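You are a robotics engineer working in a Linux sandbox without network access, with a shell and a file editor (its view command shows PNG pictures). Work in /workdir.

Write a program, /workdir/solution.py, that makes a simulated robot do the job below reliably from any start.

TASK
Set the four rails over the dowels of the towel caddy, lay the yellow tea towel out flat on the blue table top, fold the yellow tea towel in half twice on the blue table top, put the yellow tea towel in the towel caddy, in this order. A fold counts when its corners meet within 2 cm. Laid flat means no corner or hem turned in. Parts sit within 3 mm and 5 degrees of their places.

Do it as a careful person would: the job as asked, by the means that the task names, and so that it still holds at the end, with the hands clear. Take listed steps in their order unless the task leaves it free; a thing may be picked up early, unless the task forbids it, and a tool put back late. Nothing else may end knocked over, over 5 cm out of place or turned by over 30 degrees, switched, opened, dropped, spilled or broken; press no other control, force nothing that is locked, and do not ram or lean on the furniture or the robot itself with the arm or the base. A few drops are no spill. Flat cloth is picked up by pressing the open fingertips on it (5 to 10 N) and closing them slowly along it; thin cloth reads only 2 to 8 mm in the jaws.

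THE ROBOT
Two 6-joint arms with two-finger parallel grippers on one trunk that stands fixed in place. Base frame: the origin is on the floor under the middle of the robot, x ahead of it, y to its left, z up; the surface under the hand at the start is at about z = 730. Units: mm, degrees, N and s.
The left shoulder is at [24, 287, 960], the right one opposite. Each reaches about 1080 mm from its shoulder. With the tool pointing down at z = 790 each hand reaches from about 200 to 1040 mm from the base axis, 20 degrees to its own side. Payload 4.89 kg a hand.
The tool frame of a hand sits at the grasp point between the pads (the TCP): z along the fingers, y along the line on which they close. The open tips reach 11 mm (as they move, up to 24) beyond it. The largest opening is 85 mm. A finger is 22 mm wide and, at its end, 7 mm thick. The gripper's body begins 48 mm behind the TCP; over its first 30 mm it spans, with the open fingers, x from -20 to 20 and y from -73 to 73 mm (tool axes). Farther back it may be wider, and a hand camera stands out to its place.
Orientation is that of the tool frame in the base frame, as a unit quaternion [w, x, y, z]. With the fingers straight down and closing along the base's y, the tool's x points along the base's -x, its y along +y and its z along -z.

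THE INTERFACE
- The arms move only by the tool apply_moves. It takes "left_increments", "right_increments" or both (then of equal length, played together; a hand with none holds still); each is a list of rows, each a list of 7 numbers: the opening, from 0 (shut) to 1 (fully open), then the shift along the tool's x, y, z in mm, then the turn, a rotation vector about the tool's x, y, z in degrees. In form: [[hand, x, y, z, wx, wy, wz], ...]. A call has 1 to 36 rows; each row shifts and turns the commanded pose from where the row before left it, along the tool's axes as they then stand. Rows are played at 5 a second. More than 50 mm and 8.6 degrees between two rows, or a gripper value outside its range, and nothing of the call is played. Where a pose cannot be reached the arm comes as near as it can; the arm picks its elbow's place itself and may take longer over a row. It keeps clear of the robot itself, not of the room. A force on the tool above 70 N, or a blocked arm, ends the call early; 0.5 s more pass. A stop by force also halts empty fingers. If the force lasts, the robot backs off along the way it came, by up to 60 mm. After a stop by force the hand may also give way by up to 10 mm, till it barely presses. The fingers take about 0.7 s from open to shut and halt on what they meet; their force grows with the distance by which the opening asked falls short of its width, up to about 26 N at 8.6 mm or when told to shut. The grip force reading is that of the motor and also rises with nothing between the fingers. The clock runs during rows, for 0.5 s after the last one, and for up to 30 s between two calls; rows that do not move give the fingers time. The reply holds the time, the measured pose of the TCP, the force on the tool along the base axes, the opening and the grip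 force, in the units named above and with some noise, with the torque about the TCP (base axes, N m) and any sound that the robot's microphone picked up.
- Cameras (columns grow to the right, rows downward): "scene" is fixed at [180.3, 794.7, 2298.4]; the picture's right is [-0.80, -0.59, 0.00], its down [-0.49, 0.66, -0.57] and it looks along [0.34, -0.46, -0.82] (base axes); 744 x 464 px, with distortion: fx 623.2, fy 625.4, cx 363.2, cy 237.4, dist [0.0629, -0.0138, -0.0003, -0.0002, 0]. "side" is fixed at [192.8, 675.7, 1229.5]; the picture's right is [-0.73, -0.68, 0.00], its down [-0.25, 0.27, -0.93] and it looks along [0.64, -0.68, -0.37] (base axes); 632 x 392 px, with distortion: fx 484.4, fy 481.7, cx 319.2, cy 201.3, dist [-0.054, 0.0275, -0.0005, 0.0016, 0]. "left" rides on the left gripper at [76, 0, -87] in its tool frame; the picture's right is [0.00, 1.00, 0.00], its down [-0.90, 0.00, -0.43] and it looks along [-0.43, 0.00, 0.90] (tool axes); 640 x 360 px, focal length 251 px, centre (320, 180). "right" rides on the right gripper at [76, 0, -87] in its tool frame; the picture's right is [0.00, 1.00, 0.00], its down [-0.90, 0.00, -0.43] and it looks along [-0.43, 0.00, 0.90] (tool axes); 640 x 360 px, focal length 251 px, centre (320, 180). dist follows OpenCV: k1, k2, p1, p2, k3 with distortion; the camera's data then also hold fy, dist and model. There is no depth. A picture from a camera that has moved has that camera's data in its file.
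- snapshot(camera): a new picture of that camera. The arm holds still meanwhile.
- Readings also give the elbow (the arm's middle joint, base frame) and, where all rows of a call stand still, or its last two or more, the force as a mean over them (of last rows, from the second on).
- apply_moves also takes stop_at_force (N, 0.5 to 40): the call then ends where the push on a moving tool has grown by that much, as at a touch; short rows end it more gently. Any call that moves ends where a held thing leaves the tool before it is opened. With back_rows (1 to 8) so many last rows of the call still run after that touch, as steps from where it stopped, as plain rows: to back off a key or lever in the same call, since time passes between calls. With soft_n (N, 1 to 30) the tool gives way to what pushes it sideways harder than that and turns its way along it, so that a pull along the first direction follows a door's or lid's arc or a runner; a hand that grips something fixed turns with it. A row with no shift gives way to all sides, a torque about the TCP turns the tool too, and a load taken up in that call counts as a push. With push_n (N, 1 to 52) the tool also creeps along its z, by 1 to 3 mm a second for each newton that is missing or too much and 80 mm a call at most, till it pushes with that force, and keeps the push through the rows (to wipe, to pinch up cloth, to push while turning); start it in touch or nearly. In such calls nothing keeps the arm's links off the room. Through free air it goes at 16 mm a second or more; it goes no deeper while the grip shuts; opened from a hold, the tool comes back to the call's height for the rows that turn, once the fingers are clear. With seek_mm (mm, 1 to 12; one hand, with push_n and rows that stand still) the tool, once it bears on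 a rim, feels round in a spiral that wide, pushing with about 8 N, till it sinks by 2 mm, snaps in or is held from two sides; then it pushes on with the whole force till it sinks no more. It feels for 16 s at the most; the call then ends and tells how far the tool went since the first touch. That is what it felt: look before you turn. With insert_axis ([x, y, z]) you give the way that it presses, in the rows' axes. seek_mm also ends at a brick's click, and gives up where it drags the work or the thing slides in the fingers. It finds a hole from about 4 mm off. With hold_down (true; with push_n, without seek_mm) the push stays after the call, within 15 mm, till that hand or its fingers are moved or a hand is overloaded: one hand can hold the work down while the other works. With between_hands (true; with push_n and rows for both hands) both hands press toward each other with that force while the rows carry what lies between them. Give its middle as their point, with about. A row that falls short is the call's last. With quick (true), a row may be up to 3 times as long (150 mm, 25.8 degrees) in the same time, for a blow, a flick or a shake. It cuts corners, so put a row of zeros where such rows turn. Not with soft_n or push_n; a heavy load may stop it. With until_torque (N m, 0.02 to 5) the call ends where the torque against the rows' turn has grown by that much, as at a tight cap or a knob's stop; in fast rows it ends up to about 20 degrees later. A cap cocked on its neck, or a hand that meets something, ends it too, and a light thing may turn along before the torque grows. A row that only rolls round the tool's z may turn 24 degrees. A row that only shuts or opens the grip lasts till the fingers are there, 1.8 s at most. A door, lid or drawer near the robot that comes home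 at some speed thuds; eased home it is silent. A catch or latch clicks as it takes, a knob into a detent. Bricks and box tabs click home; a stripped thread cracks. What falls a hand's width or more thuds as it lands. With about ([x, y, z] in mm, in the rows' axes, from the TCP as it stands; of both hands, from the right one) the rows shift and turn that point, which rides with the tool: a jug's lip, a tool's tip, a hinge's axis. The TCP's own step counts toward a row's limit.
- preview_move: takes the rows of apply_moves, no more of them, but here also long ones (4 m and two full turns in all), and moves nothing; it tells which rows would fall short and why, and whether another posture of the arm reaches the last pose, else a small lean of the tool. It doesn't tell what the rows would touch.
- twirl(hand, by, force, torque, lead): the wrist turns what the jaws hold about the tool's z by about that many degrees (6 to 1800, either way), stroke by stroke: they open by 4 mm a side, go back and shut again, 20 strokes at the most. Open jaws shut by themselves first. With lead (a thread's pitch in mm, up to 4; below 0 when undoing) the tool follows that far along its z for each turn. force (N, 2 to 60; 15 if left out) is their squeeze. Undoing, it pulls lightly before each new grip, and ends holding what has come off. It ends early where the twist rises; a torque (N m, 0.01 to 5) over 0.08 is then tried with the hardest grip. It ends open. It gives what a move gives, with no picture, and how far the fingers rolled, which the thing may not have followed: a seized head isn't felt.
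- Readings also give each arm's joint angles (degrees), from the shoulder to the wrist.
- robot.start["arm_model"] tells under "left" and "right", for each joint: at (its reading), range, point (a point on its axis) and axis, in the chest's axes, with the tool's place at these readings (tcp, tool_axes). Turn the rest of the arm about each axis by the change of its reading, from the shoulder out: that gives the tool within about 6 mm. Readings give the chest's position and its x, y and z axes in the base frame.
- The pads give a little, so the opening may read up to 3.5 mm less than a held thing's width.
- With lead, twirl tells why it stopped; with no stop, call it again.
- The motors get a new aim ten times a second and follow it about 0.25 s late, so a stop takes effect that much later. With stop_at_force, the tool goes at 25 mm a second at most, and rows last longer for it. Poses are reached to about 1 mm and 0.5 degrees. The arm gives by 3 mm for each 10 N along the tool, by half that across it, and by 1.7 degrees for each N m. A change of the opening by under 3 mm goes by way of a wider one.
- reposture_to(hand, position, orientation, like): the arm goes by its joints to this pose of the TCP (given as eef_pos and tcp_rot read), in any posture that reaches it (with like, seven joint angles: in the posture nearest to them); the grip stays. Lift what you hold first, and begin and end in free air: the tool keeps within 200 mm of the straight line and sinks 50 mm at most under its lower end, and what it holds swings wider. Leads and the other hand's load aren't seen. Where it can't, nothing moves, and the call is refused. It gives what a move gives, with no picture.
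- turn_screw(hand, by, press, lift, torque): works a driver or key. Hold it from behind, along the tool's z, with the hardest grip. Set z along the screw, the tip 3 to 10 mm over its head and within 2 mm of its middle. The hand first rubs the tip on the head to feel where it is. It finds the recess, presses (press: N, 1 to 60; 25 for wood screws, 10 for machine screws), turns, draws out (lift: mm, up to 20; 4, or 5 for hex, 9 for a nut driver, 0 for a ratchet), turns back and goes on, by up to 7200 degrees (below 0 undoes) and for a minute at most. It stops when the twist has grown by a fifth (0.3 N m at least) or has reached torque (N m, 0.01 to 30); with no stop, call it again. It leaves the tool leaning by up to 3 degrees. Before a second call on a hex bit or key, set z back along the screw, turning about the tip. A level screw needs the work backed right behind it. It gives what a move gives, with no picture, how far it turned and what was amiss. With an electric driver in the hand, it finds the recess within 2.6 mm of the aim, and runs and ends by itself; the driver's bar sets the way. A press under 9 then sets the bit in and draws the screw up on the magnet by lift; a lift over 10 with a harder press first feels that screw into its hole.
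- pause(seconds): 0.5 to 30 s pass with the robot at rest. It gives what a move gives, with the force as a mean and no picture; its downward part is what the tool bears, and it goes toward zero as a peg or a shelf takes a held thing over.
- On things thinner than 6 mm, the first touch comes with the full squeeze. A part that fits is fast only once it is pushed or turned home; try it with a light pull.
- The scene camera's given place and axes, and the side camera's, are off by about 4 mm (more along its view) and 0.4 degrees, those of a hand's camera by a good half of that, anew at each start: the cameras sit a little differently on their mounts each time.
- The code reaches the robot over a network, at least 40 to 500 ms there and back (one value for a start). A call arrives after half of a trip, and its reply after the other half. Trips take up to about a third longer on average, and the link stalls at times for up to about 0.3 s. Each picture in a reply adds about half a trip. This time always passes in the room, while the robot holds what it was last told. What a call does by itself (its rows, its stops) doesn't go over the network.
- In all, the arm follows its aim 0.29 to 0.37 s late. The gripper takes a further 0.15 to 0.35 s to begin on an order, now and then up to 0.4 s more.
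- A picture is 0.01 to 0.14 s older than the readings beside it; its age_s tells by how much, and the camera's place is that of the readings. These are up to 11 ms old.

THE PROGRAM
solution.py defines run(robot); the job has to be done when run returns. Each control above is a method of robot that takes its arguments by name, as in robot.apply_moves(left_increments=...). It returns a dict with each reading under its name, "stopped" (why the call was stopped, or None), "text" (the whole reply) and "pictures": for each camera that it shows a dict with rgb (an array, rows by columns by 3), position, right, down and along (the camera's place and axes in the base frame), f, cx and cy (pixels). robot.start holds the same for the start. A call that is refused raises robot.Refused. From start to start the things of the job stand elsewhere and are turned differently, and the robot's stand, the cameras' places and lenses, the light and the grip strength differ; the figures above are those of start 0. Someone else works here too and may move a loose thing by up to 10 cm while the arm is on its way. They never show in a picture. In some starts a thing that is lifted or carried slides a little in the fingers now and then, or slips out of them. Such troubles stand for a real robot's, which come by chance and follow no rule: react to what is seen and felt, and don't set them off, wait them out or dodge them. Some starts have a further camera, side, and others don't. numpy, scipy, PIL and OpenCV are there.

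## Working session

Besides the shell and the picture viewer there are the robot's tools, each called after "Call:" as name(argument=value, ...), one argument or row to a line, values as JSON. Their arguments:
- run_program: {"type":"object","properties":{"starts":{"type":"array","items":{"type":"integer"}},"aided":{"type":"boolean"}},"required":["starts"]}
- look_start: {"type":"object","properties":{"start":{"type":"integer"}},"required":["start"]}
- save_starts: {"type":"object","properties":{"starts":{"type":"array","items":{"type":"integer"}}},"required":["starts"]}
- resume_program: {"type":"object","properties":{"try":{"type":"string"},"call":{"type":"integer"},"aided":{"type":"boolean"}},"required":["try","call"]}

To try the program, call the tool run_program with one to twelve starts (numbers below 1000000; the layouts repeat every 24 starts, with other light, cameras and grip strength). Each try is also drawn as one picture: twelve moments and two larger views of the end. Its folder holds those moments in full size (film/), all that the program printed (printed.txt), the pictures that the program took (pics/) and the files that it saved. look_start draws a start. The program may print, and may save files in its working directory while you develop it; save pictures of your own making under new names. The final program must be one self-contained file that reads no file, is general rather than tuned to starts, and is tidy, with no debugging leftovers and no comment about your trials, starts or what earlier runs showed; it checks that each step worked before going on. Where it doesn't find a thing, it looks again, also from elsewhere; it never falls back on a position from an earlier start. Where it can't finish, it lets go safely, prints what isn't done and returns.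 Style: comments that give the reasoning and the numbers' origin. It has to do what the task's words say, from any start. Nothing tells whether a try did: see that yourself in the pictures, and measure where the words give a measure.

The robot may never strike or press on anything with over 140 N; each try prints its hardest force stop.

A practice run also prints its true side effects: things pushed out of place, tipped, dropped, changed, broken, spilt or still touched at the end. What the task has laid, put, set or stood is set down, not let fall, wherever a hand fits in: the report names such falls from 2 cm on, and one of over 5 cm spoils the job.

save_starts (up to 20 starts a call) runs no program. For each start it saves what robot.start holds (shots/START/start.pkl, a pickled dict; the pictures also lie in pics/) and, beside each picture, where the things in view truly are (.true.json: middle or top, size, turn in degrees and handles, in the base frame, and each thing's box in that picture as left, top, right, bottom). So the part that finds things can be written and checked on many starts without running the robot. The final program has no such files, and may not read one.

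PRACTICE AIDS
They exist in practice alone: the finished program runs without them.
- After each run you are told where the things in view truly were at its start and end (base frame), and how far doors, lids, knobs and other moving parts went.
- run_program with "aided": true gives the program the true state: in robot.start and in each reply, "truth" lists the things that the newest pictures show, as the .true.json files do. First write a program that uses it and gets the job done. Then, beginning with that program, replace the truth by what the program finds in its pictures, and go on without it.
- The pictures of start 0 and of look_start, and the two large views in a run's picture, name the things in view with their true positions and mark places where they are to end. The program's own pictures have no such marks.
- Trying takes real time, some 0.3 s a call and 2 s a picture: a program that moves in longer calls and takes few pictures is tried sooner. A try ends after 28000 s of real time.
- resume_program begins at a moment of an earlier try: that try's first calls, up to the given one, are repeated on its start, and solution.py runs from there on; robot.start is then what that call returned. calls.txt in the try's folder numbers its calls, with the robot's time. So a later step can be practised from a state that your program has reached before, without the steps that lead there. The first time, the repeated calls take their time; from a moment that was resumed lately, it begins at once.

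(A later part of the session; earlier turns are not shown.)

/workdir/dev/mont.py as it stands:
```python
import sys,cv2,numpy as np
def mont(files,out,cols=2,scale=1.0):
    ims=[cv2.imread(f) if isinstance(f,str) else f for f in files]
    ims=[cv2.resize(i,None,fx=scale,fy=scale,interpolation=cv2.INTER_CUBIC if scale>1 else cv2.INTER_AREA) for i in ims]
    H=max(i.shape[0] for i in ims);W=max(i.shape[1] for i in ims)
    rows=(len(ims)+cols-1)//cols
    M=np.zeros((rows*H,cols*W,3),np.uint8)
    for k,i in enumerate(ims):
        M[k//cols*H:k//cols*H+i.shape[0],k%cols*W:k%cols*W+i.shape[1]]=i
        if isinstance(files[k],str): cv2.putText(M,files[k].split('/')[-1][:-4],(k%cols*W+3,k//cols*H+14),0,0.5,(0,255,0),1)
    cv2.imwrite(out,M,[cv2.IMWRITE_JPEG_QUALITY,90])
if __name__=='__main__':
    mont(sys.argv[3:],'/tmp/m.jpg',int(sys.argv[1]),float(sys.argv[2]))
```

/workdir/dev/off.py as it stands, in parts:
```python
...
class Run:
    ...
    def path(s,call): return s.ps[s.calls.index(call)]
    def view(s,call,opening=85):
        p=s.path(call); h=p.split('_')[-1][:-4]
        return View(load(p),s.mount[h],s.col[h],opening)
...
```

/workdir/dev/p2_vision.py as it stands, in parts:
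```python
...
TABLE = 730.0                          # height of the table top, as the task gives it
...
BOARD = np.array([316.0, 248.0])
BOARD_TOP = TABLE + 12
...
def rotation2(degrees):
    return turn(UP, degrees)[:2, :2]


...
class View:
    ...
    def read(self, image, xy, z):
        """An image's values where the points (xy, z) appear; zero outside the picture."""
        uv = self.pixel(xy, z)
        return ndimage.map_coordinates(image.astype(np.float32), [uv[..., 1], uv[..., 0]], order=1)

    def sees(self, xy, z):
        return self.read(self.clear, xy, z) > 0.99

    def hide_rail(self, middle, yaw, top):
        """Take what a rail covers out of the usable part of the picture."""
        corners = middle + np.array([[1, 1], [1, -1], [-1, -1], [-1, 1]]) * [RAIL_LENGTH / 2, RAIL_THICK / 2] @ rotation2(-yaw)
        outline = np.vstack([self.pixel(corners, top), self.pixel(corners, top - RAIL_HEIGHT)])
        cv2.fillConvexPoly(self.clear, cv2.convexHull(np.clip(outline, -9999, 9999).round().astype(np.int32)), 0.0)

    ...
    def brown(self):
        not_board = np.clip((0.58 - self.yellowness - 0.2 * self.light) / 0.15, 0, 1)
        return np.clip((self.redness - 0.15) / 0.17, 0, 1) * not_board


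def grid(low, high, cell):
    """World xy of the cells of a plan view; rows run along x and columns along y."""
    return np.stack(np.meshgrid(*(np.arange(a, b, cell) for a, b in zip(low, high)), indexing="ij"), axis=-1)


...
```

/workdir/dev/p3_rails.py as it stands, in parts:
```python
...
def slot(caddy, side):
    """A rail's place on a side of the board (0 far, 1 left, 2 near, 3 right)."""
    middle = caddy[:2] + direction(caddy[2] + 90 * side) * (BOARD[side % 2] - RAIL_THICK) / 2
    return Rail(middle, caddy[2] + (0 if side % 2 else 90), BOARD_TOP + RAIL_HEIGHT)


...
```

View /tmp/m.jpg

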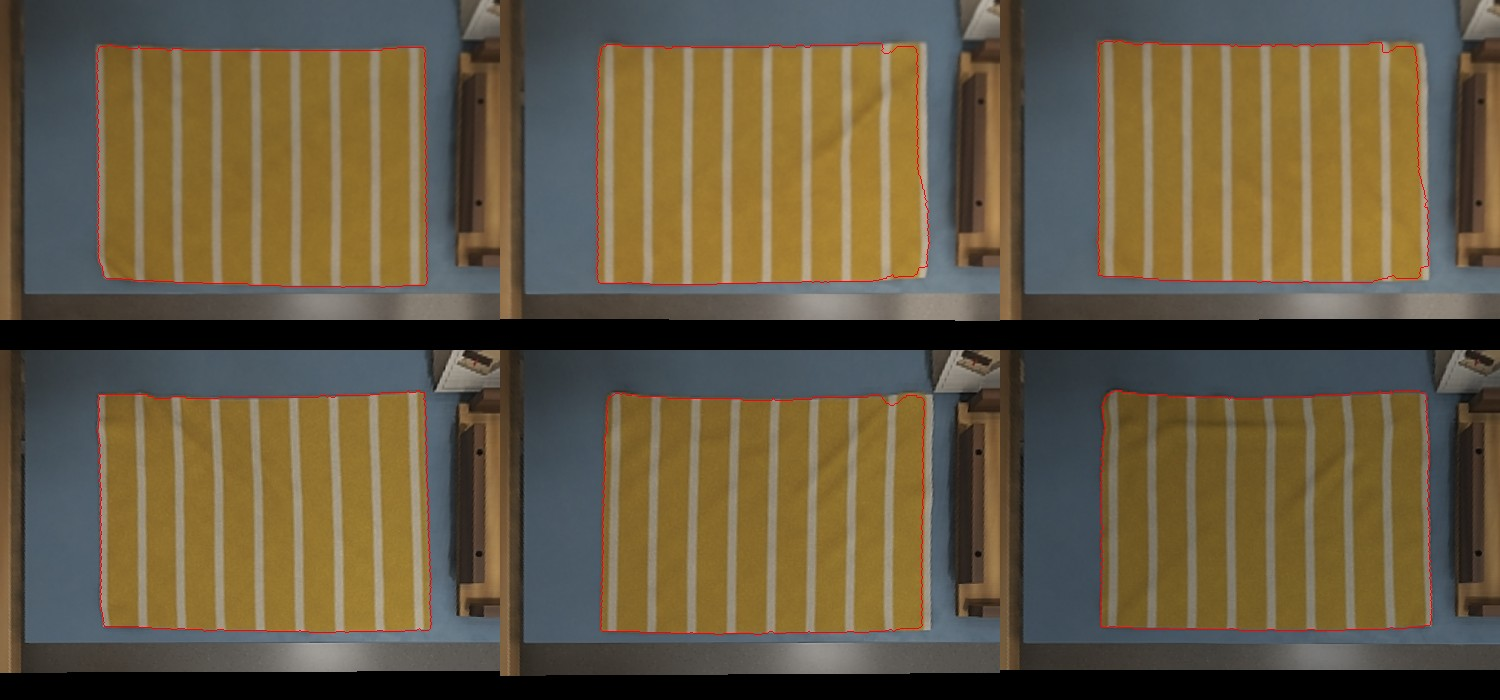

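```bash
cd /workdir && sed -n '/^\[355\] SEEN/,/^\[447\]/p' runs/049_start44/notes.log | grep -v spot | cut -c1-190; echo; sed -n '/^\[558\] SEEN/,$p' runs/049_start40/notes.log | grep -v spot| cut -c1-190; echo; sed -n '/^\[506\] SEEN/,/^\[527/p' runs/049_start38/notes.log | cut -c1-190 | head -20; tail -22 runs/049_start40/moves.log | cut -c1-150
```

```text
[355] SEEN box [760. 186.] 176.2 [251. 188.] area 0.26 slack 9.8 bl 7.8 xmin 634 hem [170, 177, 245, 245] 2
[355] TRUE  [[886,269,731],[884,263,736],[882,264,734],[884,271,733]] 0.26 747.0 [3, 8, 3, 7]
[365] fit [ 782.6 -215.     0.2] [ 782.27 -215.36    0.2 ] [ 2 13  0 15] 1.0
[369] SEEN box [734. 138.] 179.3 [253. 189.] area 0.26 slack 10.2 bl 6.6 xmin 607 hem [177, 174, 246, 248] 2
[369] TRUE  [[609,50,731],[613,56,736],[614,56,735],[612,48,733]] 0.26 746.0 [4, 9, 1, 8]
[369] STEP stow
[375] ends {'left': 238, 'right': 50}
[375] TRUE edge [[562,53,720],[562,59,734],[564,59,732],[561,51,731]] 0.27 746.0 [11, 15, 3, 9]
[379] overhang 4 6 [3.5, 4.2] [array([1.1, 0.8, 5.8]), array([2.6, 0. , 5.3])]
[384] MISSED the fingers did not get all of the near side
[395] SEEN box [723. 139.] 178.6 [250. 190.] area 0.26 slack 9.8 bl 6.4 xmin 598 hem [179, 174, 245, 245] 3
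[395] TRUE  [[600,52,731],[602,59,736],[603,58,734],[601,50,732]] 0.26 745.0 [2, 9, 2, 8]
[395] STEP stow
[401] ends {'left': 238, 'right': 49}
[401] TRUE edge [[563,53,715],[559,59,730],[560,58,728],[558,51,726]] 0.26 746.0 [12, 17, 2, 8]
[405] overhang 4 6 [3.7, 3.9] [array([0.7, 0.2, 1.3]), array([0.7, 0.3, 2.4])]
[410] MISSED the fingers did not get all of the near side
[421] SEEN box [717. 140.] 178.8 [250. 190.] area 0.26 slack 9.2 bl 7.9 xmin 594 hem [177, 171, 243, 246] 3
[421] TRUE  [[596,53,731],[596,59,736],[597,59,734],[596,51,733]] 0.26 746.0 [3, 8, 2, 8]
[421] STEP stow
[427] ends {'left': 242, 'right': 53}
[427] TRUE edge [[563,55,715],[558,61,727],[559,61,725],[558,54,723]] 0.26 746.0 [9, 14, 2, 7]
[431] overhang 4 6 [3.5, 3.9] [array([ 0.6, -0.3,  4.5]), array([0.5, 0.2, 4. ])]
[436] MISSED the fingers did not get all of the near side
[447] SEEN box [716. 143.] 178.3 [252. 190.] area 0.26 slack 9.5 bl 8.5 xmin 592 hem [179, 176, 243, 243] 3

[558] SEEN box [761. 181.] 177.6 [252. 188.] area 0.26 slack 9.2 bl 8.6 xmin 633 hem [170, 174, 250, 243] 2
[558] TRUE  [[885,267,731],[887,259,741],[885,259,737],[880,269,738]] 0.26 747.0 [9, 13, 4, 11]
[576] fit [ 785.1 -125.2    0. ] [ 784.98 -125.16   -0.09] [ 4 22  0 30] 0.95
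[580] SEEN box [736. 143.] 178.1 [255. 189.] area 0.26 slack 9.9 bl 7.1 xmin 608 hem [177, 174, 246, 249] 2
[580] TRUE  [[610,57,731],[609,65,740],[610,65,737],[614,56,738]] 0.27 747.0 [8, 12, 3, 10]
[580] STEP stow
[586] ends {'left': 243, 'right': 57}
[586] TRUE edge [[563,60,723],[560,68,738],[561,68,733],[565,60,736]] 0.27 747.0 [13, 17, 5, 9]
[590] overhang 4 6 [4.0, 4.1] [array([ 0.6, -0.2,  2.2]), array([1.4, 0.4, 6.5])]
[593] END

[506] SEEN box [844. 230.] 1.2 [497. 191.] area 0.49 slack 20.8 bl 15.1 xmin 594 hem [155, 178, 494, 480] 9
[506] TRUE  [[597,314,731],[1086,315,736],[1085,316,735],[687,224,733]] 0.5 759.0 [127, 489, 2, 408]
[506] STEP second_fold
[512] ends {'left': 316, 'right': 127}
[512] TRUE edge [[563,312,720],[1048,303,736],[1047,304,735],[644,217,731]] 0.5 752.0 [125, 485, 2, 412]
[516] overhang 2 6 [2.1, 2.0] [array([-0.2, -1.3,  0.1]), array([ 1.5, -0.5,  6. ])]
[518] far [[876.0, 316.0], [891.0, 152.0]]
[518] TRUE arc2 [[613,296,981],[873,318,737],[871,319,735],[626,132,833]] 0.3 981.0 [221, 357, 3, 323]
[520] far [875. 316.]
[520] TRUE arc2 [[793,289,825],[873,318,737],[871,319,735],[739,127,731]] 0.27 825.0 [195, 122, 3, 233]
[526] SEEN box [764. 210.] 7.5 [250. 214.] area 0.27 slack 28.9 bl 18.2 xmin 638 hem [178, 178, 236, 236] 6
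[526] TRUE  [[870,305,736],[870,326,737],[869,327,735],[742,125,731]] 0.27 759.0 [221, 21, 2, 239]
[526] TROUBLE the towel's corners do not meet
[534] spot [720. 224.   9.] 0.57
[536] spot [840. -52. -90.] 0.7
[538] spot [844. -56.  87.] 0.58
[540] spot [720. 224.   9.] 0.56
[542] spot [ 844. -104.   87.] 0.67
[544] spot [732. 220.   0.] 0.63
[548] top 584 49 699
right 0.3 [ 750.1   50.  1223. ] [751.0, 46.7, 1222.3] [0.4, 0.1, 0.0] 85.3 0.0 1250.3 573 
right 0.3 [ 790.1 -350.  1223. ] [789.9, -346.9, 1225.1] [0.5, 0.2, 1.1] 85.3 0.1 1255.5 575 
right 0.3 [ 789.9 -346.9 1225.1] [790.0, -346.9, 1225.0] [0.5, 0.4, -0.9] 85.3 0.0 1259.2 577 
right 0.4 [ 560. -430. 1060.] [559.6, -431.7, 1060.7] [1.0, 0.5, -0.5] 85.3 0.0 1261.3 578 
left 0.4 [ 723.6  287.  1243. ] [726.7, 288.1, 1240.7] [-0.1, -0.5, 0.7] 85.5 0.0 1263.4 579 
left 0.5 [671. 145. 784.] [666.0, 141.5, 784.0] [0.4, 0.1, 0.7] 85.5 0.0 1266.8 581 
left 0.5 [671. 145. 729.] [667.7, 142.2, 744.6] [-0.4, -0.4, 2.6] 85.5 1.1 1269.5 582 stopped in row 9 (left hand): the force on the tool changed by a
left 0.4 [617.5 146.  744.1] [617.5, 146.9, 744.1] [2.6, -0.4, 5.4] 85.5 1.9 1271.2 583 
left 0.4 [617.5 146.  844. ] [617.1, 145.9, 840.8] [-0.2, -0.5, -0.1] 85.5 0.1 1272.5 584 
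left 0.4 [627.9 146.  961. ] [626.9, 146.5, 958.2] [0.7, -0.2, -0.2] 85.5 0.2 1274.1 585 
left 0.2 [553.9 229.1 723. ] [553.7, 226.9, 723.7] [0.7, -0.3, 0.4] 73.4 0.0 1278.8 587 
right 0.7 [553.9  71.1 723. ] [551.9, 66.6, 719.3] [-0.6, 0.2, -0.2] 74.3 0.1 1278.8 587 
left 0.3 [592.9 229.1 725. ] [593.0, 229.9, 725.8] [0.5, 0.1, -0.1] 73.4 0.1 1280.3 588 
right 0.7 [592.9  71.1 725. ] [594.9, 70.9, 725.3] [1.5, -0.4, -0.2] 74.3 0.1 1280.3 588 
left 0.4 [591.9 229.1 774. ] [592.0, 230.8, 774.2] [0.0, 0.5, -0.1] 73.4 0.0 1283.3 589 
right 0.7 [591.9  71.1 774. ] [593.3, 71.4, 774.2] [0.2, 0.5, -0.3] 74.3 0.1 1283.3 589 
left 0.2 [561.  232.2 751.7] [561.9, 233.5, 753.3] [0.6, -0.2, 2.2] 4.0 40.5 1286.0 590 
right 0.5 [561.   68.1 751.7] [563.9, 68.4, 755.0] [1.4, 0.4, 6.5] 4.1 40.7 1286.0 590 
left 0.2 [ 645.5  232.2 1052.8] [645.0, 232.2, 1051.5] [-0.1, -0.7, -0.4] 3.4 40.4 1289.5 591 
right 0.4 [ 645.5   68.1 1052.8] [645.3, 70.0, 1050.7] [0.7, -0.3, 0.2] 4.1 40.7 1289.5 591 
left 0.2 [804.6 -43.  857.8] [801.7, -44.1, 855.2] [0.5, -0.6, -0.7] 3.4 41.0 1296.6 592 
right 0.5 [ 804.6 -207.1  857.8] [801.5, -206.5, 857.8] [-0.3, 0.5, 0.3] 4.1 41.0 1296.6 592 
```

View /workdir/runs/049_start40/film.png

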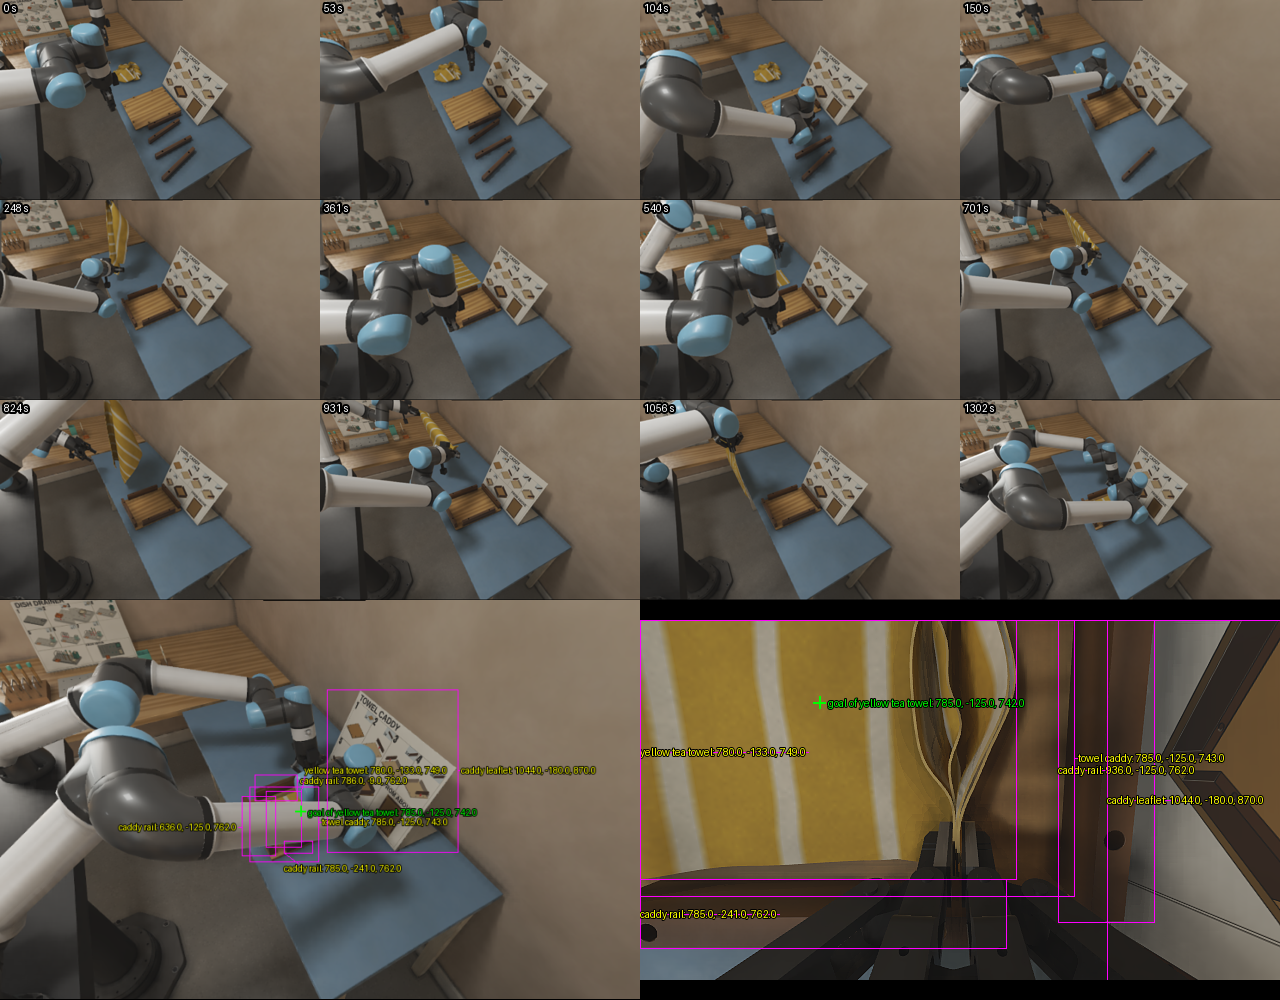

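```bash
cd /workdir && sed -n '/^\[482\] SEEN/,/^\[506\] SEEN/p' runs/049_start38/notes.log | cut -c1-190; ls runs/049_start38/o0[45]*; python3 -c "
import sys,glob,cv2; sys.path.insert(0,'dev')
from mont import mont
fs=['runs/049_start38/o%04d.png'%k for k in (482,497,506,526,287,258)]
mont([cv2.imread(f)[40:430,110:610] for f in fs],'/tmp/m.jpg',3,1.0)"
```

```text
[482] SEEN box [776. 334.] 90.4 [499. 363.] area 1.0 slack 17.9 bl 13.7 xmin 596 hem [473, 489, 351, 354] 8
[482] TRUE  [[606,90,731],[601,580,732],[955,580,731],[954,103,749]] 1.0 749.0 [349, 490, 354, 477]
[482] FLAT 1079.4
[482] STEP first_fold
[486] pinch left [777. 564.] -89 2.8
[490] pinch right [782. 112.] -89 2.5
[497] SEEN box [699. 328.] 89.8 [500. 191.] area 0.5 slack 24.5 bl 11.8 xmin 603 hem [485, 497, 162, 174] 16
[497] TRUE  [[619,82,731],[622,575,737],[620,574,735],[710,164,732]] 0.49 760.0 [122, 493, 3, 420]
[506] SEEN box [844. 230.] 1.2 [497. 191.] area 0.49 slack 20.8 bl 15.1 xmin 594 hem [155, 178, 494, 480] 9
runs/049_start38/o0402.png
runs/049_start38/o0417.png
runs/049_start38/o0426.png
runs/049_start38/o0433.png
runs/049_start38/o0445.png
runs/049_start38/o0454.png
runs/049_start38/o0461.png
runs/049_start38/o0473.png
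runs/049_start38/o0482.png
runs/049_start38/o0497.png
runs/049_start38/o0506.png
runs/049_start38/o0512.png
runs/049_start38/o0518.png
runs/049_start38/o0520.png
runs/049_start38/o0526.png
runs/049_start38/o0550.png
```

View /tmp/m.jpg

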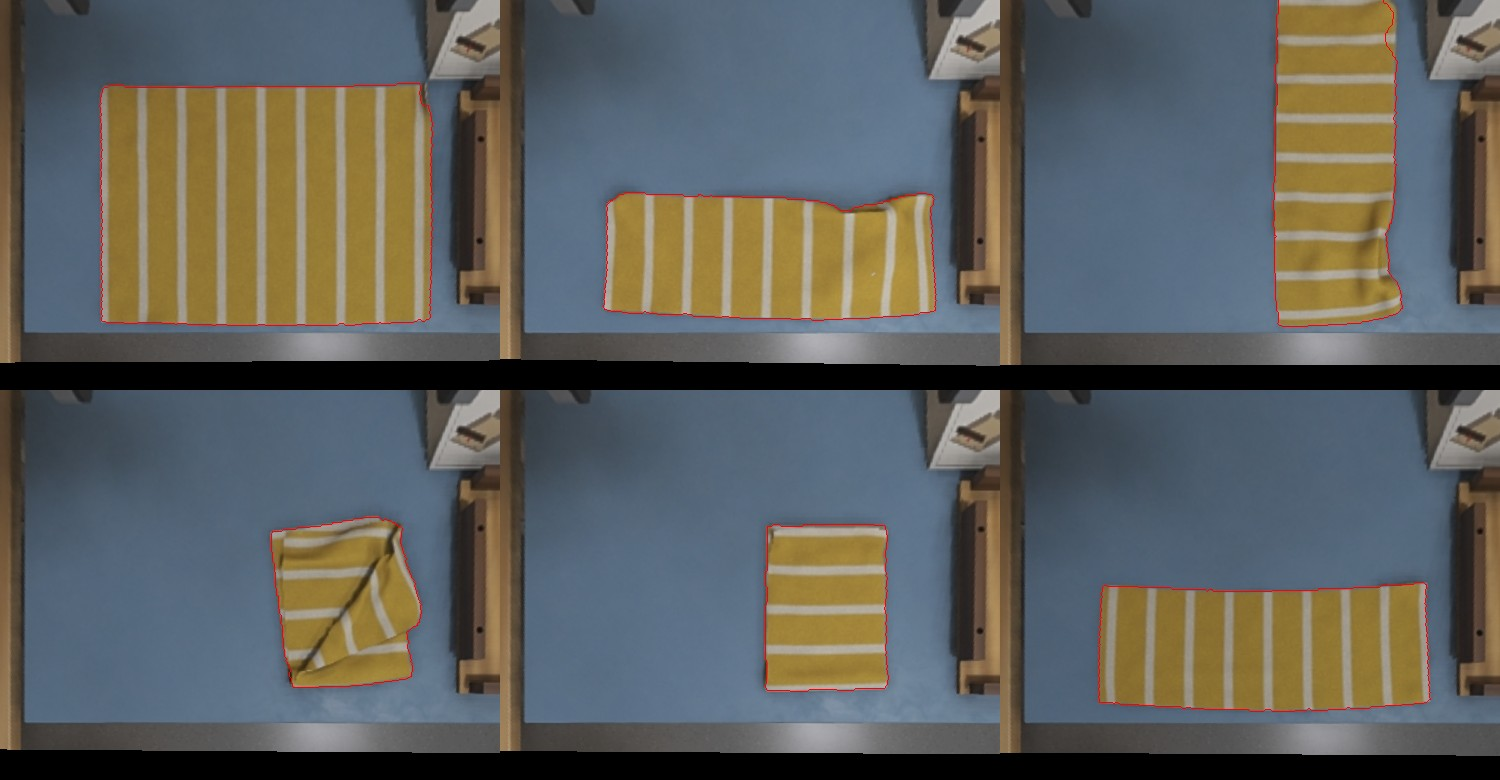

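```bash
cd /workdir && f(){ echo "== $1"; awk -v a=$2 -v b=$3 '{n=substr($1,2,length($1)-2)+0; if(n>=a&&n<=b)print}' runs/049_start$1/notes.log | grep -v -E "spot|SEEN" | cut -c1-150; }; f 41 375 449; f 45 354 465; f 47 441 633; f 47 175 215; f 40 366 400;  f 48 195 226
```

```text
== 41
[375] TRUE  [[607,64,736],[619,53,737],[610,57,731],[611,64,740]] 0.26 756.0 [6, 16, 12, 11]
[379] pinch left [639. 210.] 54 2.8
[387] tip [695. 166. 819.] miss 0.6 length 469
[391] took right 2.4
[404] tip [815. 119. 814.] miss 5.0 length 471
[407] took left 0.0
[412] tip [721. 115. 852.] miss 6.9 length 434
[415] took left 1.7
[428] tip [685. 114. 867.] miss 0.7 length 378
[431] took right 2.2
[444] tip [653. 163. 869.] miss 0.6 length 402
[447] took left 3.3
[449] TROUBLE two opposite corners were not found
== 45
[354] TRUE  [[609,60,734],[616,57,734],[609,60,731],[611,58,739]] 0.26 747.0 [6, 8, 8, 8]
[358] pinch left [638. 210.] 55 2.5
[366] tip [798. 199. 767.] miss 0.7 length 509
[370] took right 0.0
[381] tip [759. 106. 847.] miss 0.1 length 450
[384] took right 2.1
[394] tip [759. 137. 809.] miss 0.2 length 409
[397] took left 1.6
[417] tip [645. 137. 884.] miss 49.2 length 340
[421] tip [731. 142. 815.] miss 0.5 length 409
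[425] took right 2.2
[435] tip [767. 183. 799.] miss 1.4 length 454
[439] took left 0.8
[444] tip [774. 154. 821.] miss 0.5 length 438
[447] took left 1.5
[449] TROUBLE two opposite corners were not found
[465] TROUBLE the hanging towel is not to be seen
== 47
[441] TRUE  [[609,63,733],[625,52,735],[614,54,731],[614,66,738]] 0.26 757.0 [8, 20, 12, 14]
[445] pinch left [646. 212.] 51 2.4
[453] tip [740. 160. 793.] miss 1.0 length 468
[457] took right 3.1
[477] tip [615. 166. 809.] miss 18.6 length 368
[484] tip [693. 170. 862.] miss 3.7 length 394
[487] took left 12.3
[505] tip [649. 171. 923.] miss 29.2 length 290
[515] tip [670. 170. 840.] miss 3.5 length 397
[518] took left 2.2
[534] tip [913. 338. 659.] miss 7.3 length 556
[538] tip [751. 138. 813.] miss 1.2 length 401
[542] took right 2.5
[555] tip [678. 151. 853.] miss 1.0 length 397
[558] took left 2.6
[560] TROUBLE two opposite corners were not found
[585] tip [654. 123. 873.] miss 19.5 length 336
[589] tip [705. 114. 840.] miss 0.4 length 369
[592] took right 2.2
[608] tip [666. 145. 829.] miss 0.9 length 481
[611] took left 1.5
[613] stretch 600 521.0 [ 0.6 -2.1  0. ] [ 0.1  2.4 -0.3] [2.1, 2.2]
[614] TRUE diagonal [[762,354,859],[813,2,1060],[732,122,915],[708,528,1087]] 0.19 1126.0 [292, 409, 205, 442]
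[619] flap slant 0.79 right [703. 130.] 478 16
[619] TRUE flaps [[653,402,731],[904,21,731],[702,131,731],[966,535,745]] 0.53 820.0 [340, 456, 230, 483]
[623] pinch left [938. 507.] -90 3.1
[628] pinch right [734. 138.] -74 1.2
[631] stretch 500 445.0 [-0.1 -0.7 -0.4] [ 0.6  0.  -0.2] [3.1, 1.2]
[632] TRUE hem [[725,533,863],[759,56,824],[737,98,1156],[764,530,1168]] 0.1 1175.0 [307, 480, 335, 433]
[633] TROUBLE stopped in row 36 (right hand): the held thing left the tool; the commanded pose is now the measured one
== 47
[177] took left 1.7
[179] stretch 600 546.0 [-0.2 -2.8  0.1] [-0.4  2.4  0.2] [1.7, 1.7]
[180] TRUE diagonal [[689,357,903],[738,-39,1076],[729,249,1005],[769,529,1085]] 0.32 1119.0 [263, 435, 297, 294]
[185] flap slant 0.33 right [777. 190.] 390 31
[185] TRUE flaps [[653,402,731],[867,1,805],[770,279,732],[890,554,746]] 0.43 834.0 [282, 461, 303, 300]
[189] pinch left [898. 524.] -90 3.1
[191] TROUBLE right hand out of reach, approached as far as the arm can: row 22 (row 22: joint 3 at its end (1 is at the sho
[201] TRUE  [[670,417,731],[923,-1,731],[776,283,732],[918,553,731]] 0.47 769.0 [283, 489, 320, 305]
[205] pinch left [705. 406.] 53 0.8
[205] TROUBLE the pinch took no cloth
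[214] TRUE  [[666,417,731],[895,0,731],[769,291,732],[915,551,731]] 0.49 766.0 [283, 476, 317, 298]
== 40
[366] TRUE  [[615,544,731],[612,50,731],[963,41,731],[950,508,731]] 0.98 741.0 [337, 494, 351, 467]
[373] ends {'left': 534, 'right': 32}
[373] TRUE edge [[573,534,730],[568,39,724],[918,30,731],[915,502,731]] 0.98 742.0 [343, 495, 350, 472]
[377] overhang 1 6 [0.9, 1.8] [array([-0.6,  0.4, -0.1]), array([0.6, 0.1, 0.3])]
[378] TROUBLE the towel is not in the fingers
[387] tip [720. 106. 795.] miss 3.3 length 558
[391] took left 1.2
[393] TROUBLE right hand out of reach, approached as far as the arm can: row 6 (row 6: joint 3 at its end (1 is at the shoul
== 48
[196] tip [798. 190. 802.] miss 1.2 length 491
[199] took left 1.5
[201] stretch 600 565.0 [ 0.3 -2.3 -0.2] [-1.3  2.5 -0.3] [1.5, 1.6]
[202] TRUE diagonal [[773,343,845],[750,-58,1076],[715,180,890],[754,542,1065]] 0.24 1119.0 [297, 463, 304, 404]
[207] flap slant 0.99 right [683. 223.] 448 4
[207] TRUE flaps [[640,389,731],[867,1,804],[680,224,731],[931,590,743]] 0.57 818.0 [354, 455, 300, 444]
[211] pinch left [925. 559.] -90 1.7
[216] pinch right [714. 225.] -86 0.0
[216] TROUBLE the pinch took no cloth
[226] TRUE  [[653,404,731],[924,5,741],[672,228,731],[944,586,744]] 0.56 762.0 [343, 482, 337, 450]
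```

```bash
cd /workdir && python3 -c "
import sys,glob,cv2; sys.path.insert(0,'dev')
from mont import mont
I=[]
for s,cs in ((41,(387,404,412,428,444,467)),(45,(381,394,421,435,444,455)),(47,(453,484,515,538,555,589))):
    hs=sorted(glob.glob('runs/049_start%d/h0*.png'%s))
    for c in cs:
        f=min(hs,key=lambda f:abs(int(f[-8:-4])-c)); I.append(cv2.imread(f)[:,130:510])
mont(I,'/tmp/m.jpg',6,0.66)"; ls runs/049_start41/film runs/049_start45/film | head -30
```

```text
runs/049_start41/film:
00_0s.png
01_55s.png
02_94s.png
03_151s.png
04_255s.png
05_357s.png
06_529s.png
07_669s.png
08_828s.png
09_1019s.png
10_1100s.png
11_1302s.png

runs/049_start45/film:
00_0s.png
01_37s.png
02_91s.png
03_136s.png
04_215s.png
05_306s.png
06_464s.png
07_634s.png
08_787s.png
09_921s.png
10_1135s.png
11_1301s.png
```

View /tmp/m.jpg

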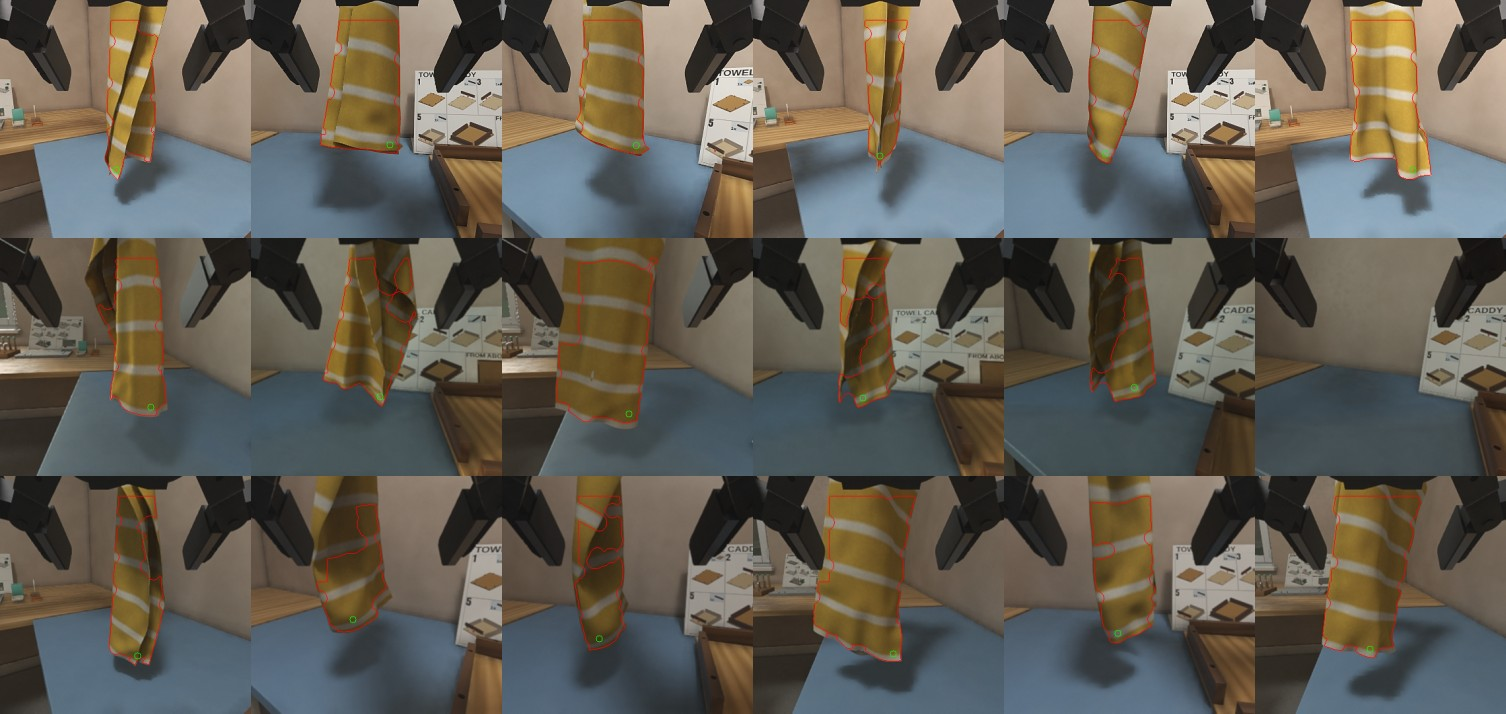

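View /workdir/runs/049_start45/film.png

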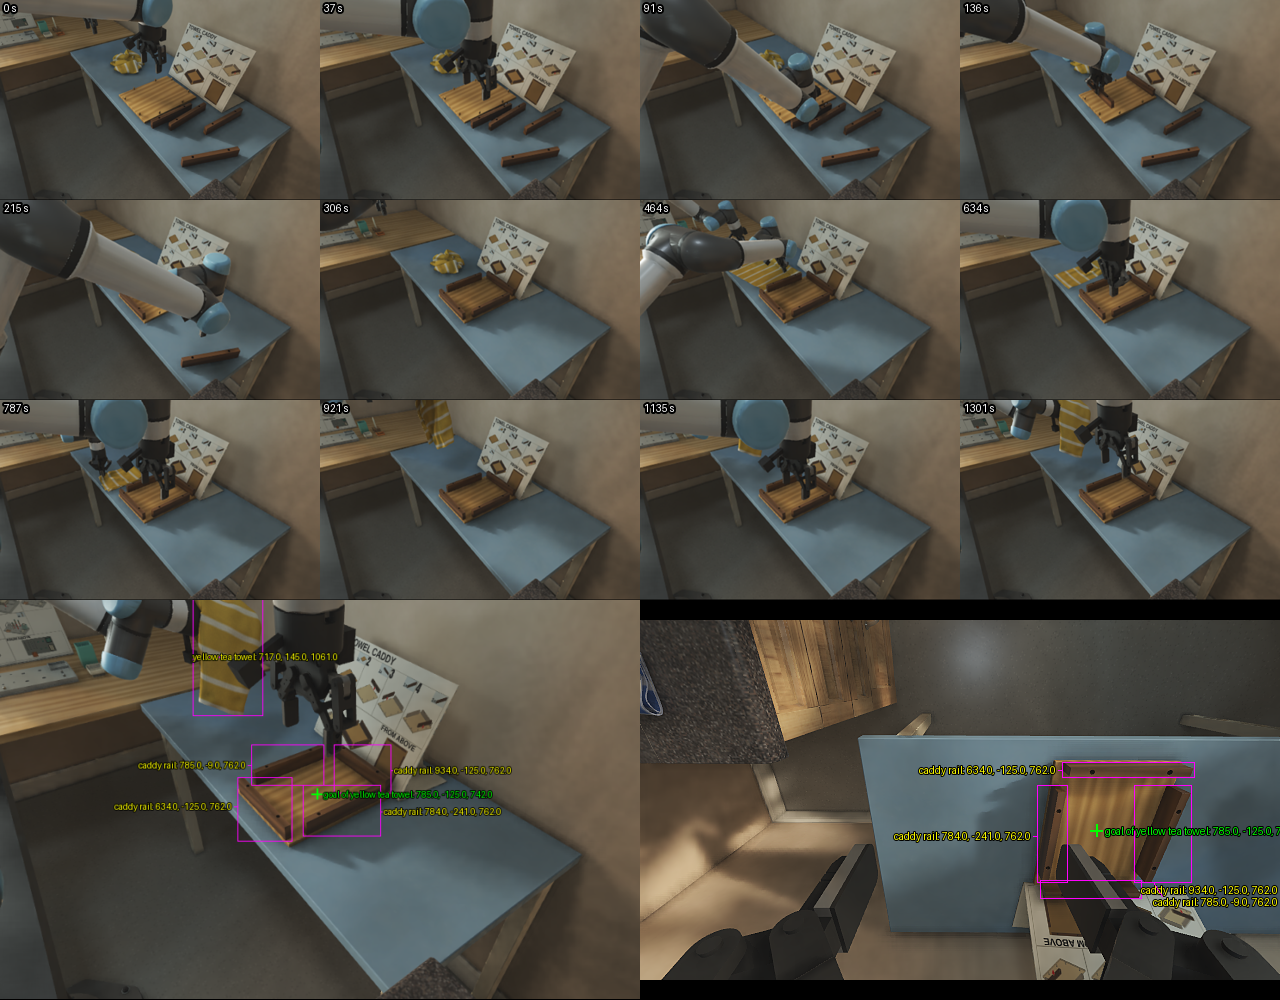

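```bash
cd /workdir && sed -n '/^\[7[0-9]\]/,$p' runs/049_start39/notes.log | grep -v -E "spot|bars" | cut -c1-150 | head -70
```

```text
[71]   seat [-0.4  0.5] 0.3
[73] fit [ 784.2 -224.6   -0.3] [ 784.22 -224.3    -0.01] [  0 131   0 137] 0.99
[73] standing 2 views 1
[86] fit [ 784.1 -224.5    0. ] [ 784.11 -224.27   -0.05] [  0 135   0 127] 1.0
[96] fallen [ 908. -236.   87.] [ 912.  -238.    85.5] 0.36
[100] lying [ 912.7 -238.3  804.8] 0.0
[106] fit [ 784.2 -224.4   -0.2] [ 784.18 -224.35   -0.01] [  0 136   0  97] 1.0
[116] fallen [ 656. -244.  -90.] [ 662. -240.   84.] 0.26
[120] lying [ 658.6 -274.5  805.3] 0.2
[126] fit [ 784.  -224.6    0. ] [ 783.97 -224.29   -0.03] [  0 135   0  99] 1.0
[132] standing 2 views 4
[143] slide -1.0
[149] side 1 tilt 0 off [-0.2  0. ] contact [ 0.6 -0.7  0.3]
[154]   seat [-0.7  0.5] 0.0
[156] fit [ 783.6 -224.1   -0.2] [ 783.65 -224.31    0.09] [  0  29   0 101] 1.0
[166] fallen [ 752. -136.    0.] [ 738.  -128.    -4.5] 0.4
[170] lying [ 772.6 -130.3  805. ] 0.0
[176] fit [ 784.  -224.2   -0.1] [ 784.01 -224.6    -0.07] [  0  30   0 126] 0.99
[186] fallen [ 748. -136.    0.] [ 736.  -128.    -4.5] 0.39
[190] lying [ 735.5 -129.2  766.1] 17.5
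[197] fit [ 776.8 -247.4   -2.9] [ 776.82 -247.65   -2.56] [  0  31   0 100] 0.97
[203] standing 1 views 4
[209] fit [ 776.5 -248.3   -2.6] [ 776.51 -247.86   -2.43] [  0  27   0 100] 0.99
[215] standing 1 views 4
[221] fit [ 776.5 -247.9   -2.8] [ 776.48 -247.85   -2.45] [  0  28   0 100] 1.0
[231] fallen [ 648. -264.   84.] [ 650.  -258.    88.5] 0.29
[235] lying [ 647.7 -291.7  804.4] 0.2
[241] fit [ 776.9 -247.6   -2.7] [ 776.94 -247.65   -2.5 ] [  0  28   0 100] 1.0
[251] fallen [ 648. -264.   87.] [ 652.  -258.    88.5] 0.28
[255] lying [ 653.1 -222.5  805.7] 0.2
[261] fit [ 776.5 -248.1   -2.6] [ 776.57 -247.72   -2.52] [ 0 29  0 97] 1.0
[267] standing 1 views 4
[273] fit [ 776.5 -247.5   -2.7] [ 776.46 -247.57   -2.49] [  0  27   0 100] 0.99
[283] fallen [ 648. -264.   87.] [ 648.  -258.    88.5] 0.28
[287] lying [ 648.6 -257.8  766.3] 16.4
[320] GAVE UP only 3 of the four rails are set
```

View /workdir/runs/049_start39/film.png

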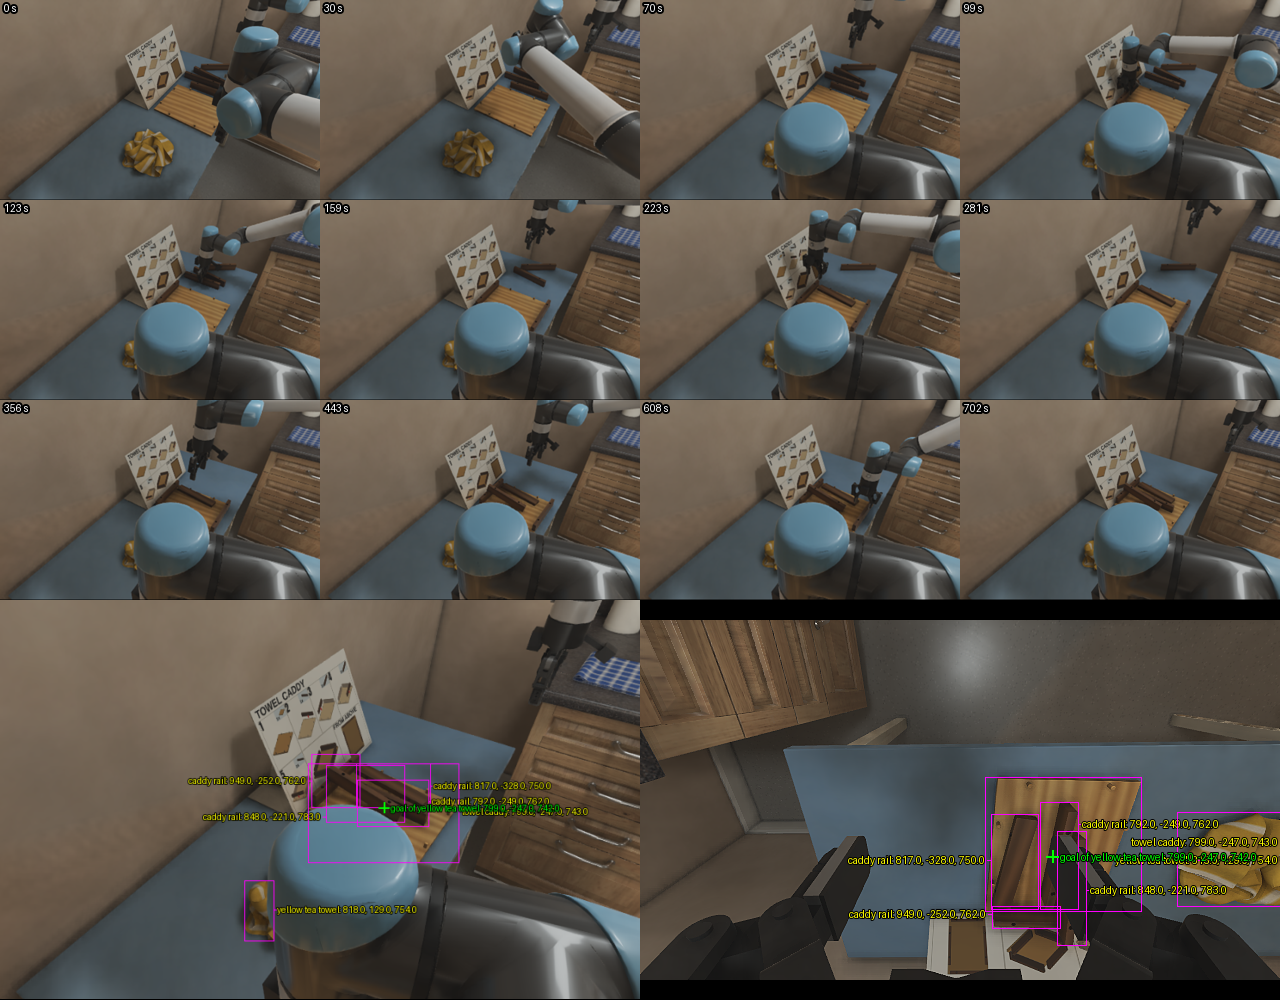

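```bash
cd /workdir && grep -E "bars" runs/049_start39/notes.log | head -4; cat > /tmp/e3.py <<'E'
exec(open('/workdir/dev/off.py').read())
r=Run('runs/049_start39'); ims=[]
caddy=np.array([784.1,-224.3,0])
for c in (86,88,94,96):
    v=r.view(c)
    for s in (0,2): v.hide_rail(*slot(caddy,s))
    plan=grid((560,-620),(1020,-40),1.5); z=TABLE+22
    img=np.stack([v.read(v.rgb[...,k],plan,z) for k in (2,1,0)],-1).astype(np.uint8)
    b=(v.read(v.brown(),plan,z)*255).astype(np.uint8); b=np.dstack([b]*3); b[~v.sees(plan,z)]=(80,0,0)
    ims+=[np.clip(img[::-1,::-1]*1.5,0,255).astype(np.uint8),b[::-1,::-1].copy()]
mont(ims,'/tmp/m.jpg',4,1.0)
E
python3 /tmp/e3.py
```

```text
[94] bars [ 904.         -236.           87.            0.36000001] [ 656.   -244.    -90.      0.41] [ 912.   -248.     87.      0.38] [ 656.   -264.     87.      0.37] [ 908.         -236.           87.            0.41999999]
[114] bars [ 904.         -236.           87.            0.34999999] [ 656.         -244.          -90.            0.41999999] [ 912.         -248.           87.            0.38999999] [ 660.         -252.           87.            0.36000001] [ 908.   -236.     87.      0.41]
[164] bars [ 732.         -132.           -6.            0.44999999] [ 752.         -136.            0.            0.44999999] [ 836.         -316.          -24.            0.36000001] [ 796.   -316.    -24.      0.34] [ 764.   -136.     -6.      0.44]
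[184] bars [ 732.         -132.            0.            0.44999999] [ 748.         -136.            0.            0.46000001] [ 836.   -316.    -21.      0.38] [ 660.   -252.     87.      0.37] [ 764.   -136.     -6.      0.38]
```

View /tmp/m.jpg

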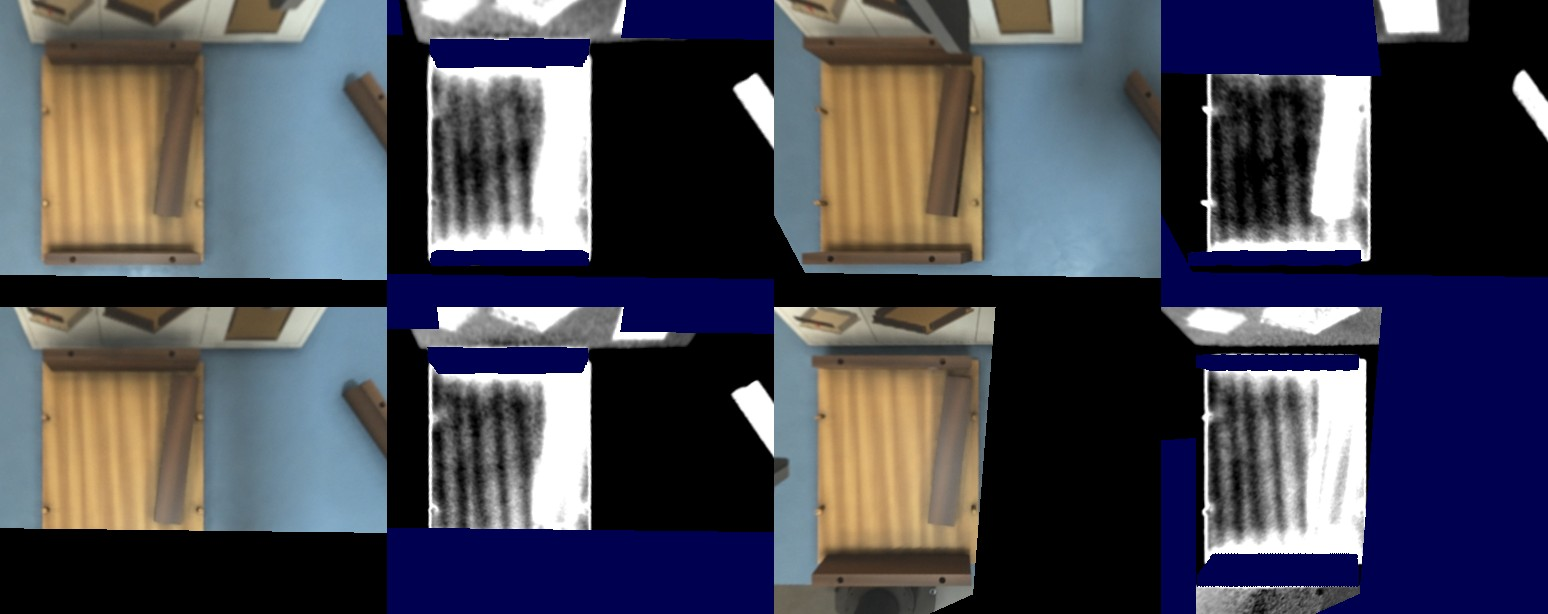

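```bash
cd /workdir && cat > /tmp/e4.py <<'E'
exec(open('/workdir/dev/off.py').read())
import pickle
cases=[]
for d in sorted(glob.glob('runs/04[59]_*'))+sorted(glob.glob('runs/01[0-9]_*')):
    try: r=Run(d)
    except Exception as e: continue
    caddy=None; railed=[]
    for i,l in enumerate(r.notes):
        w=l.split()
        if len(w)<2: continue
        g=re.findall(r'\[([^\]]*)\]',l)
        if w[1]=='CAL': caddy=np.array(g[1].split(),float)
        if w[1]=='side': last=int(w[2])
        if w[1]=='seat' and last not in railed: railed.append(last)
        if w[1]=='fallen' and caddy is not None and len(g)>=3:
            nxt=r.notes[i+1]
            ok='lying' in nxt and 30<float(nxt.split()[-1])<46
            cases.append((d,int(g[0]),caddy,list(railed),np.array(g[2].split(),float),ok,float(w[-1])))
cases=[c for c in cases if c[5]]+[('runs/049_start39',96,np.array([784.1,-224.3,0]),[0,2],np.array([814,-316,-7.]),True,0)]
pickle.dump(cases,open('/tmp/fallen.pkl','wb'))
for d,c,caddy,railed,pose,ok,con in cases:
    r=Run(d); v=r.view(c)
    bar=pose[:2]+grid([-95,-12],[96,13],3.)@rotation2(-pose[2])
    b=caddy[:2]+grid(-BOARD/2+20,BOARD/2-20,3.)@rotation2(-caddy[2])
    for s in railed: v.hide_rail(*slot(caddy,s))
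    keep=v.sees(b,BOARD_TOP)&((np.abs((b-pose[:2])@rotation2(pose[2]))-[118,30]).max(-1)>0)
    if keep.sum()<50: print(d,c,'no board'); continue
    f=lambda im,p,z:v.read(im,p,z)
    yb,lb,rb=[f(im,b,BOARD_TOP)[keep] for im in (v.yellowness,v.light,v.redness)]
    yr,lr,rr=[f(im,bar,TABLE+24) for im in (v.yellowness,v.light,v.redness)]
    print(d[5:],c,'con',con,'board y',np.percentile(yb,(2,50)).round(2),'l',np.percentile(lb,(2,50)).round(2),'r %.2f'%np.median(rb),'| rail y',np.percentile(yr,(50,95)).round(2),'l',np.percentile(lr,(50,95)).round(2),'r %.2f'%np.median(rr))
E
python3 /tmp/e4.py
```

```text
045_start26 72 con 0.86 board y [0.51 0.58] l [0.05 0.2 ] r 0.40 | rail y [0.35 0.42] l [-0.43 -0.22] r 0.45
045_start26 93 con 0.57 board y [0.48 0.56] l [-0.32  0.21] r 0.41 | rail y [0.34 0.39] l [-0.33 -0.12] r 0.44
045_start32 64 con 0.53 board y [0.47 0.5 ] l [0.02 0.25] r 0.39 | rail y [0.34 0.39] l [-0.4  -0.27] r 0.42
045_start32 85 con 0.34 board y [0.43 0.54] l [-0.46  0.1 ] r 0.41 | rail y [0.34 0.47] l [-0.45 -0.27] r 0.41
049_start39 96 con 0 board y [0.32 0.5 ] l [-0.68 -0.01] r 0.43 | rail y [0.22 0.33] l [-0.35 -0.2 ] r 0.33
```

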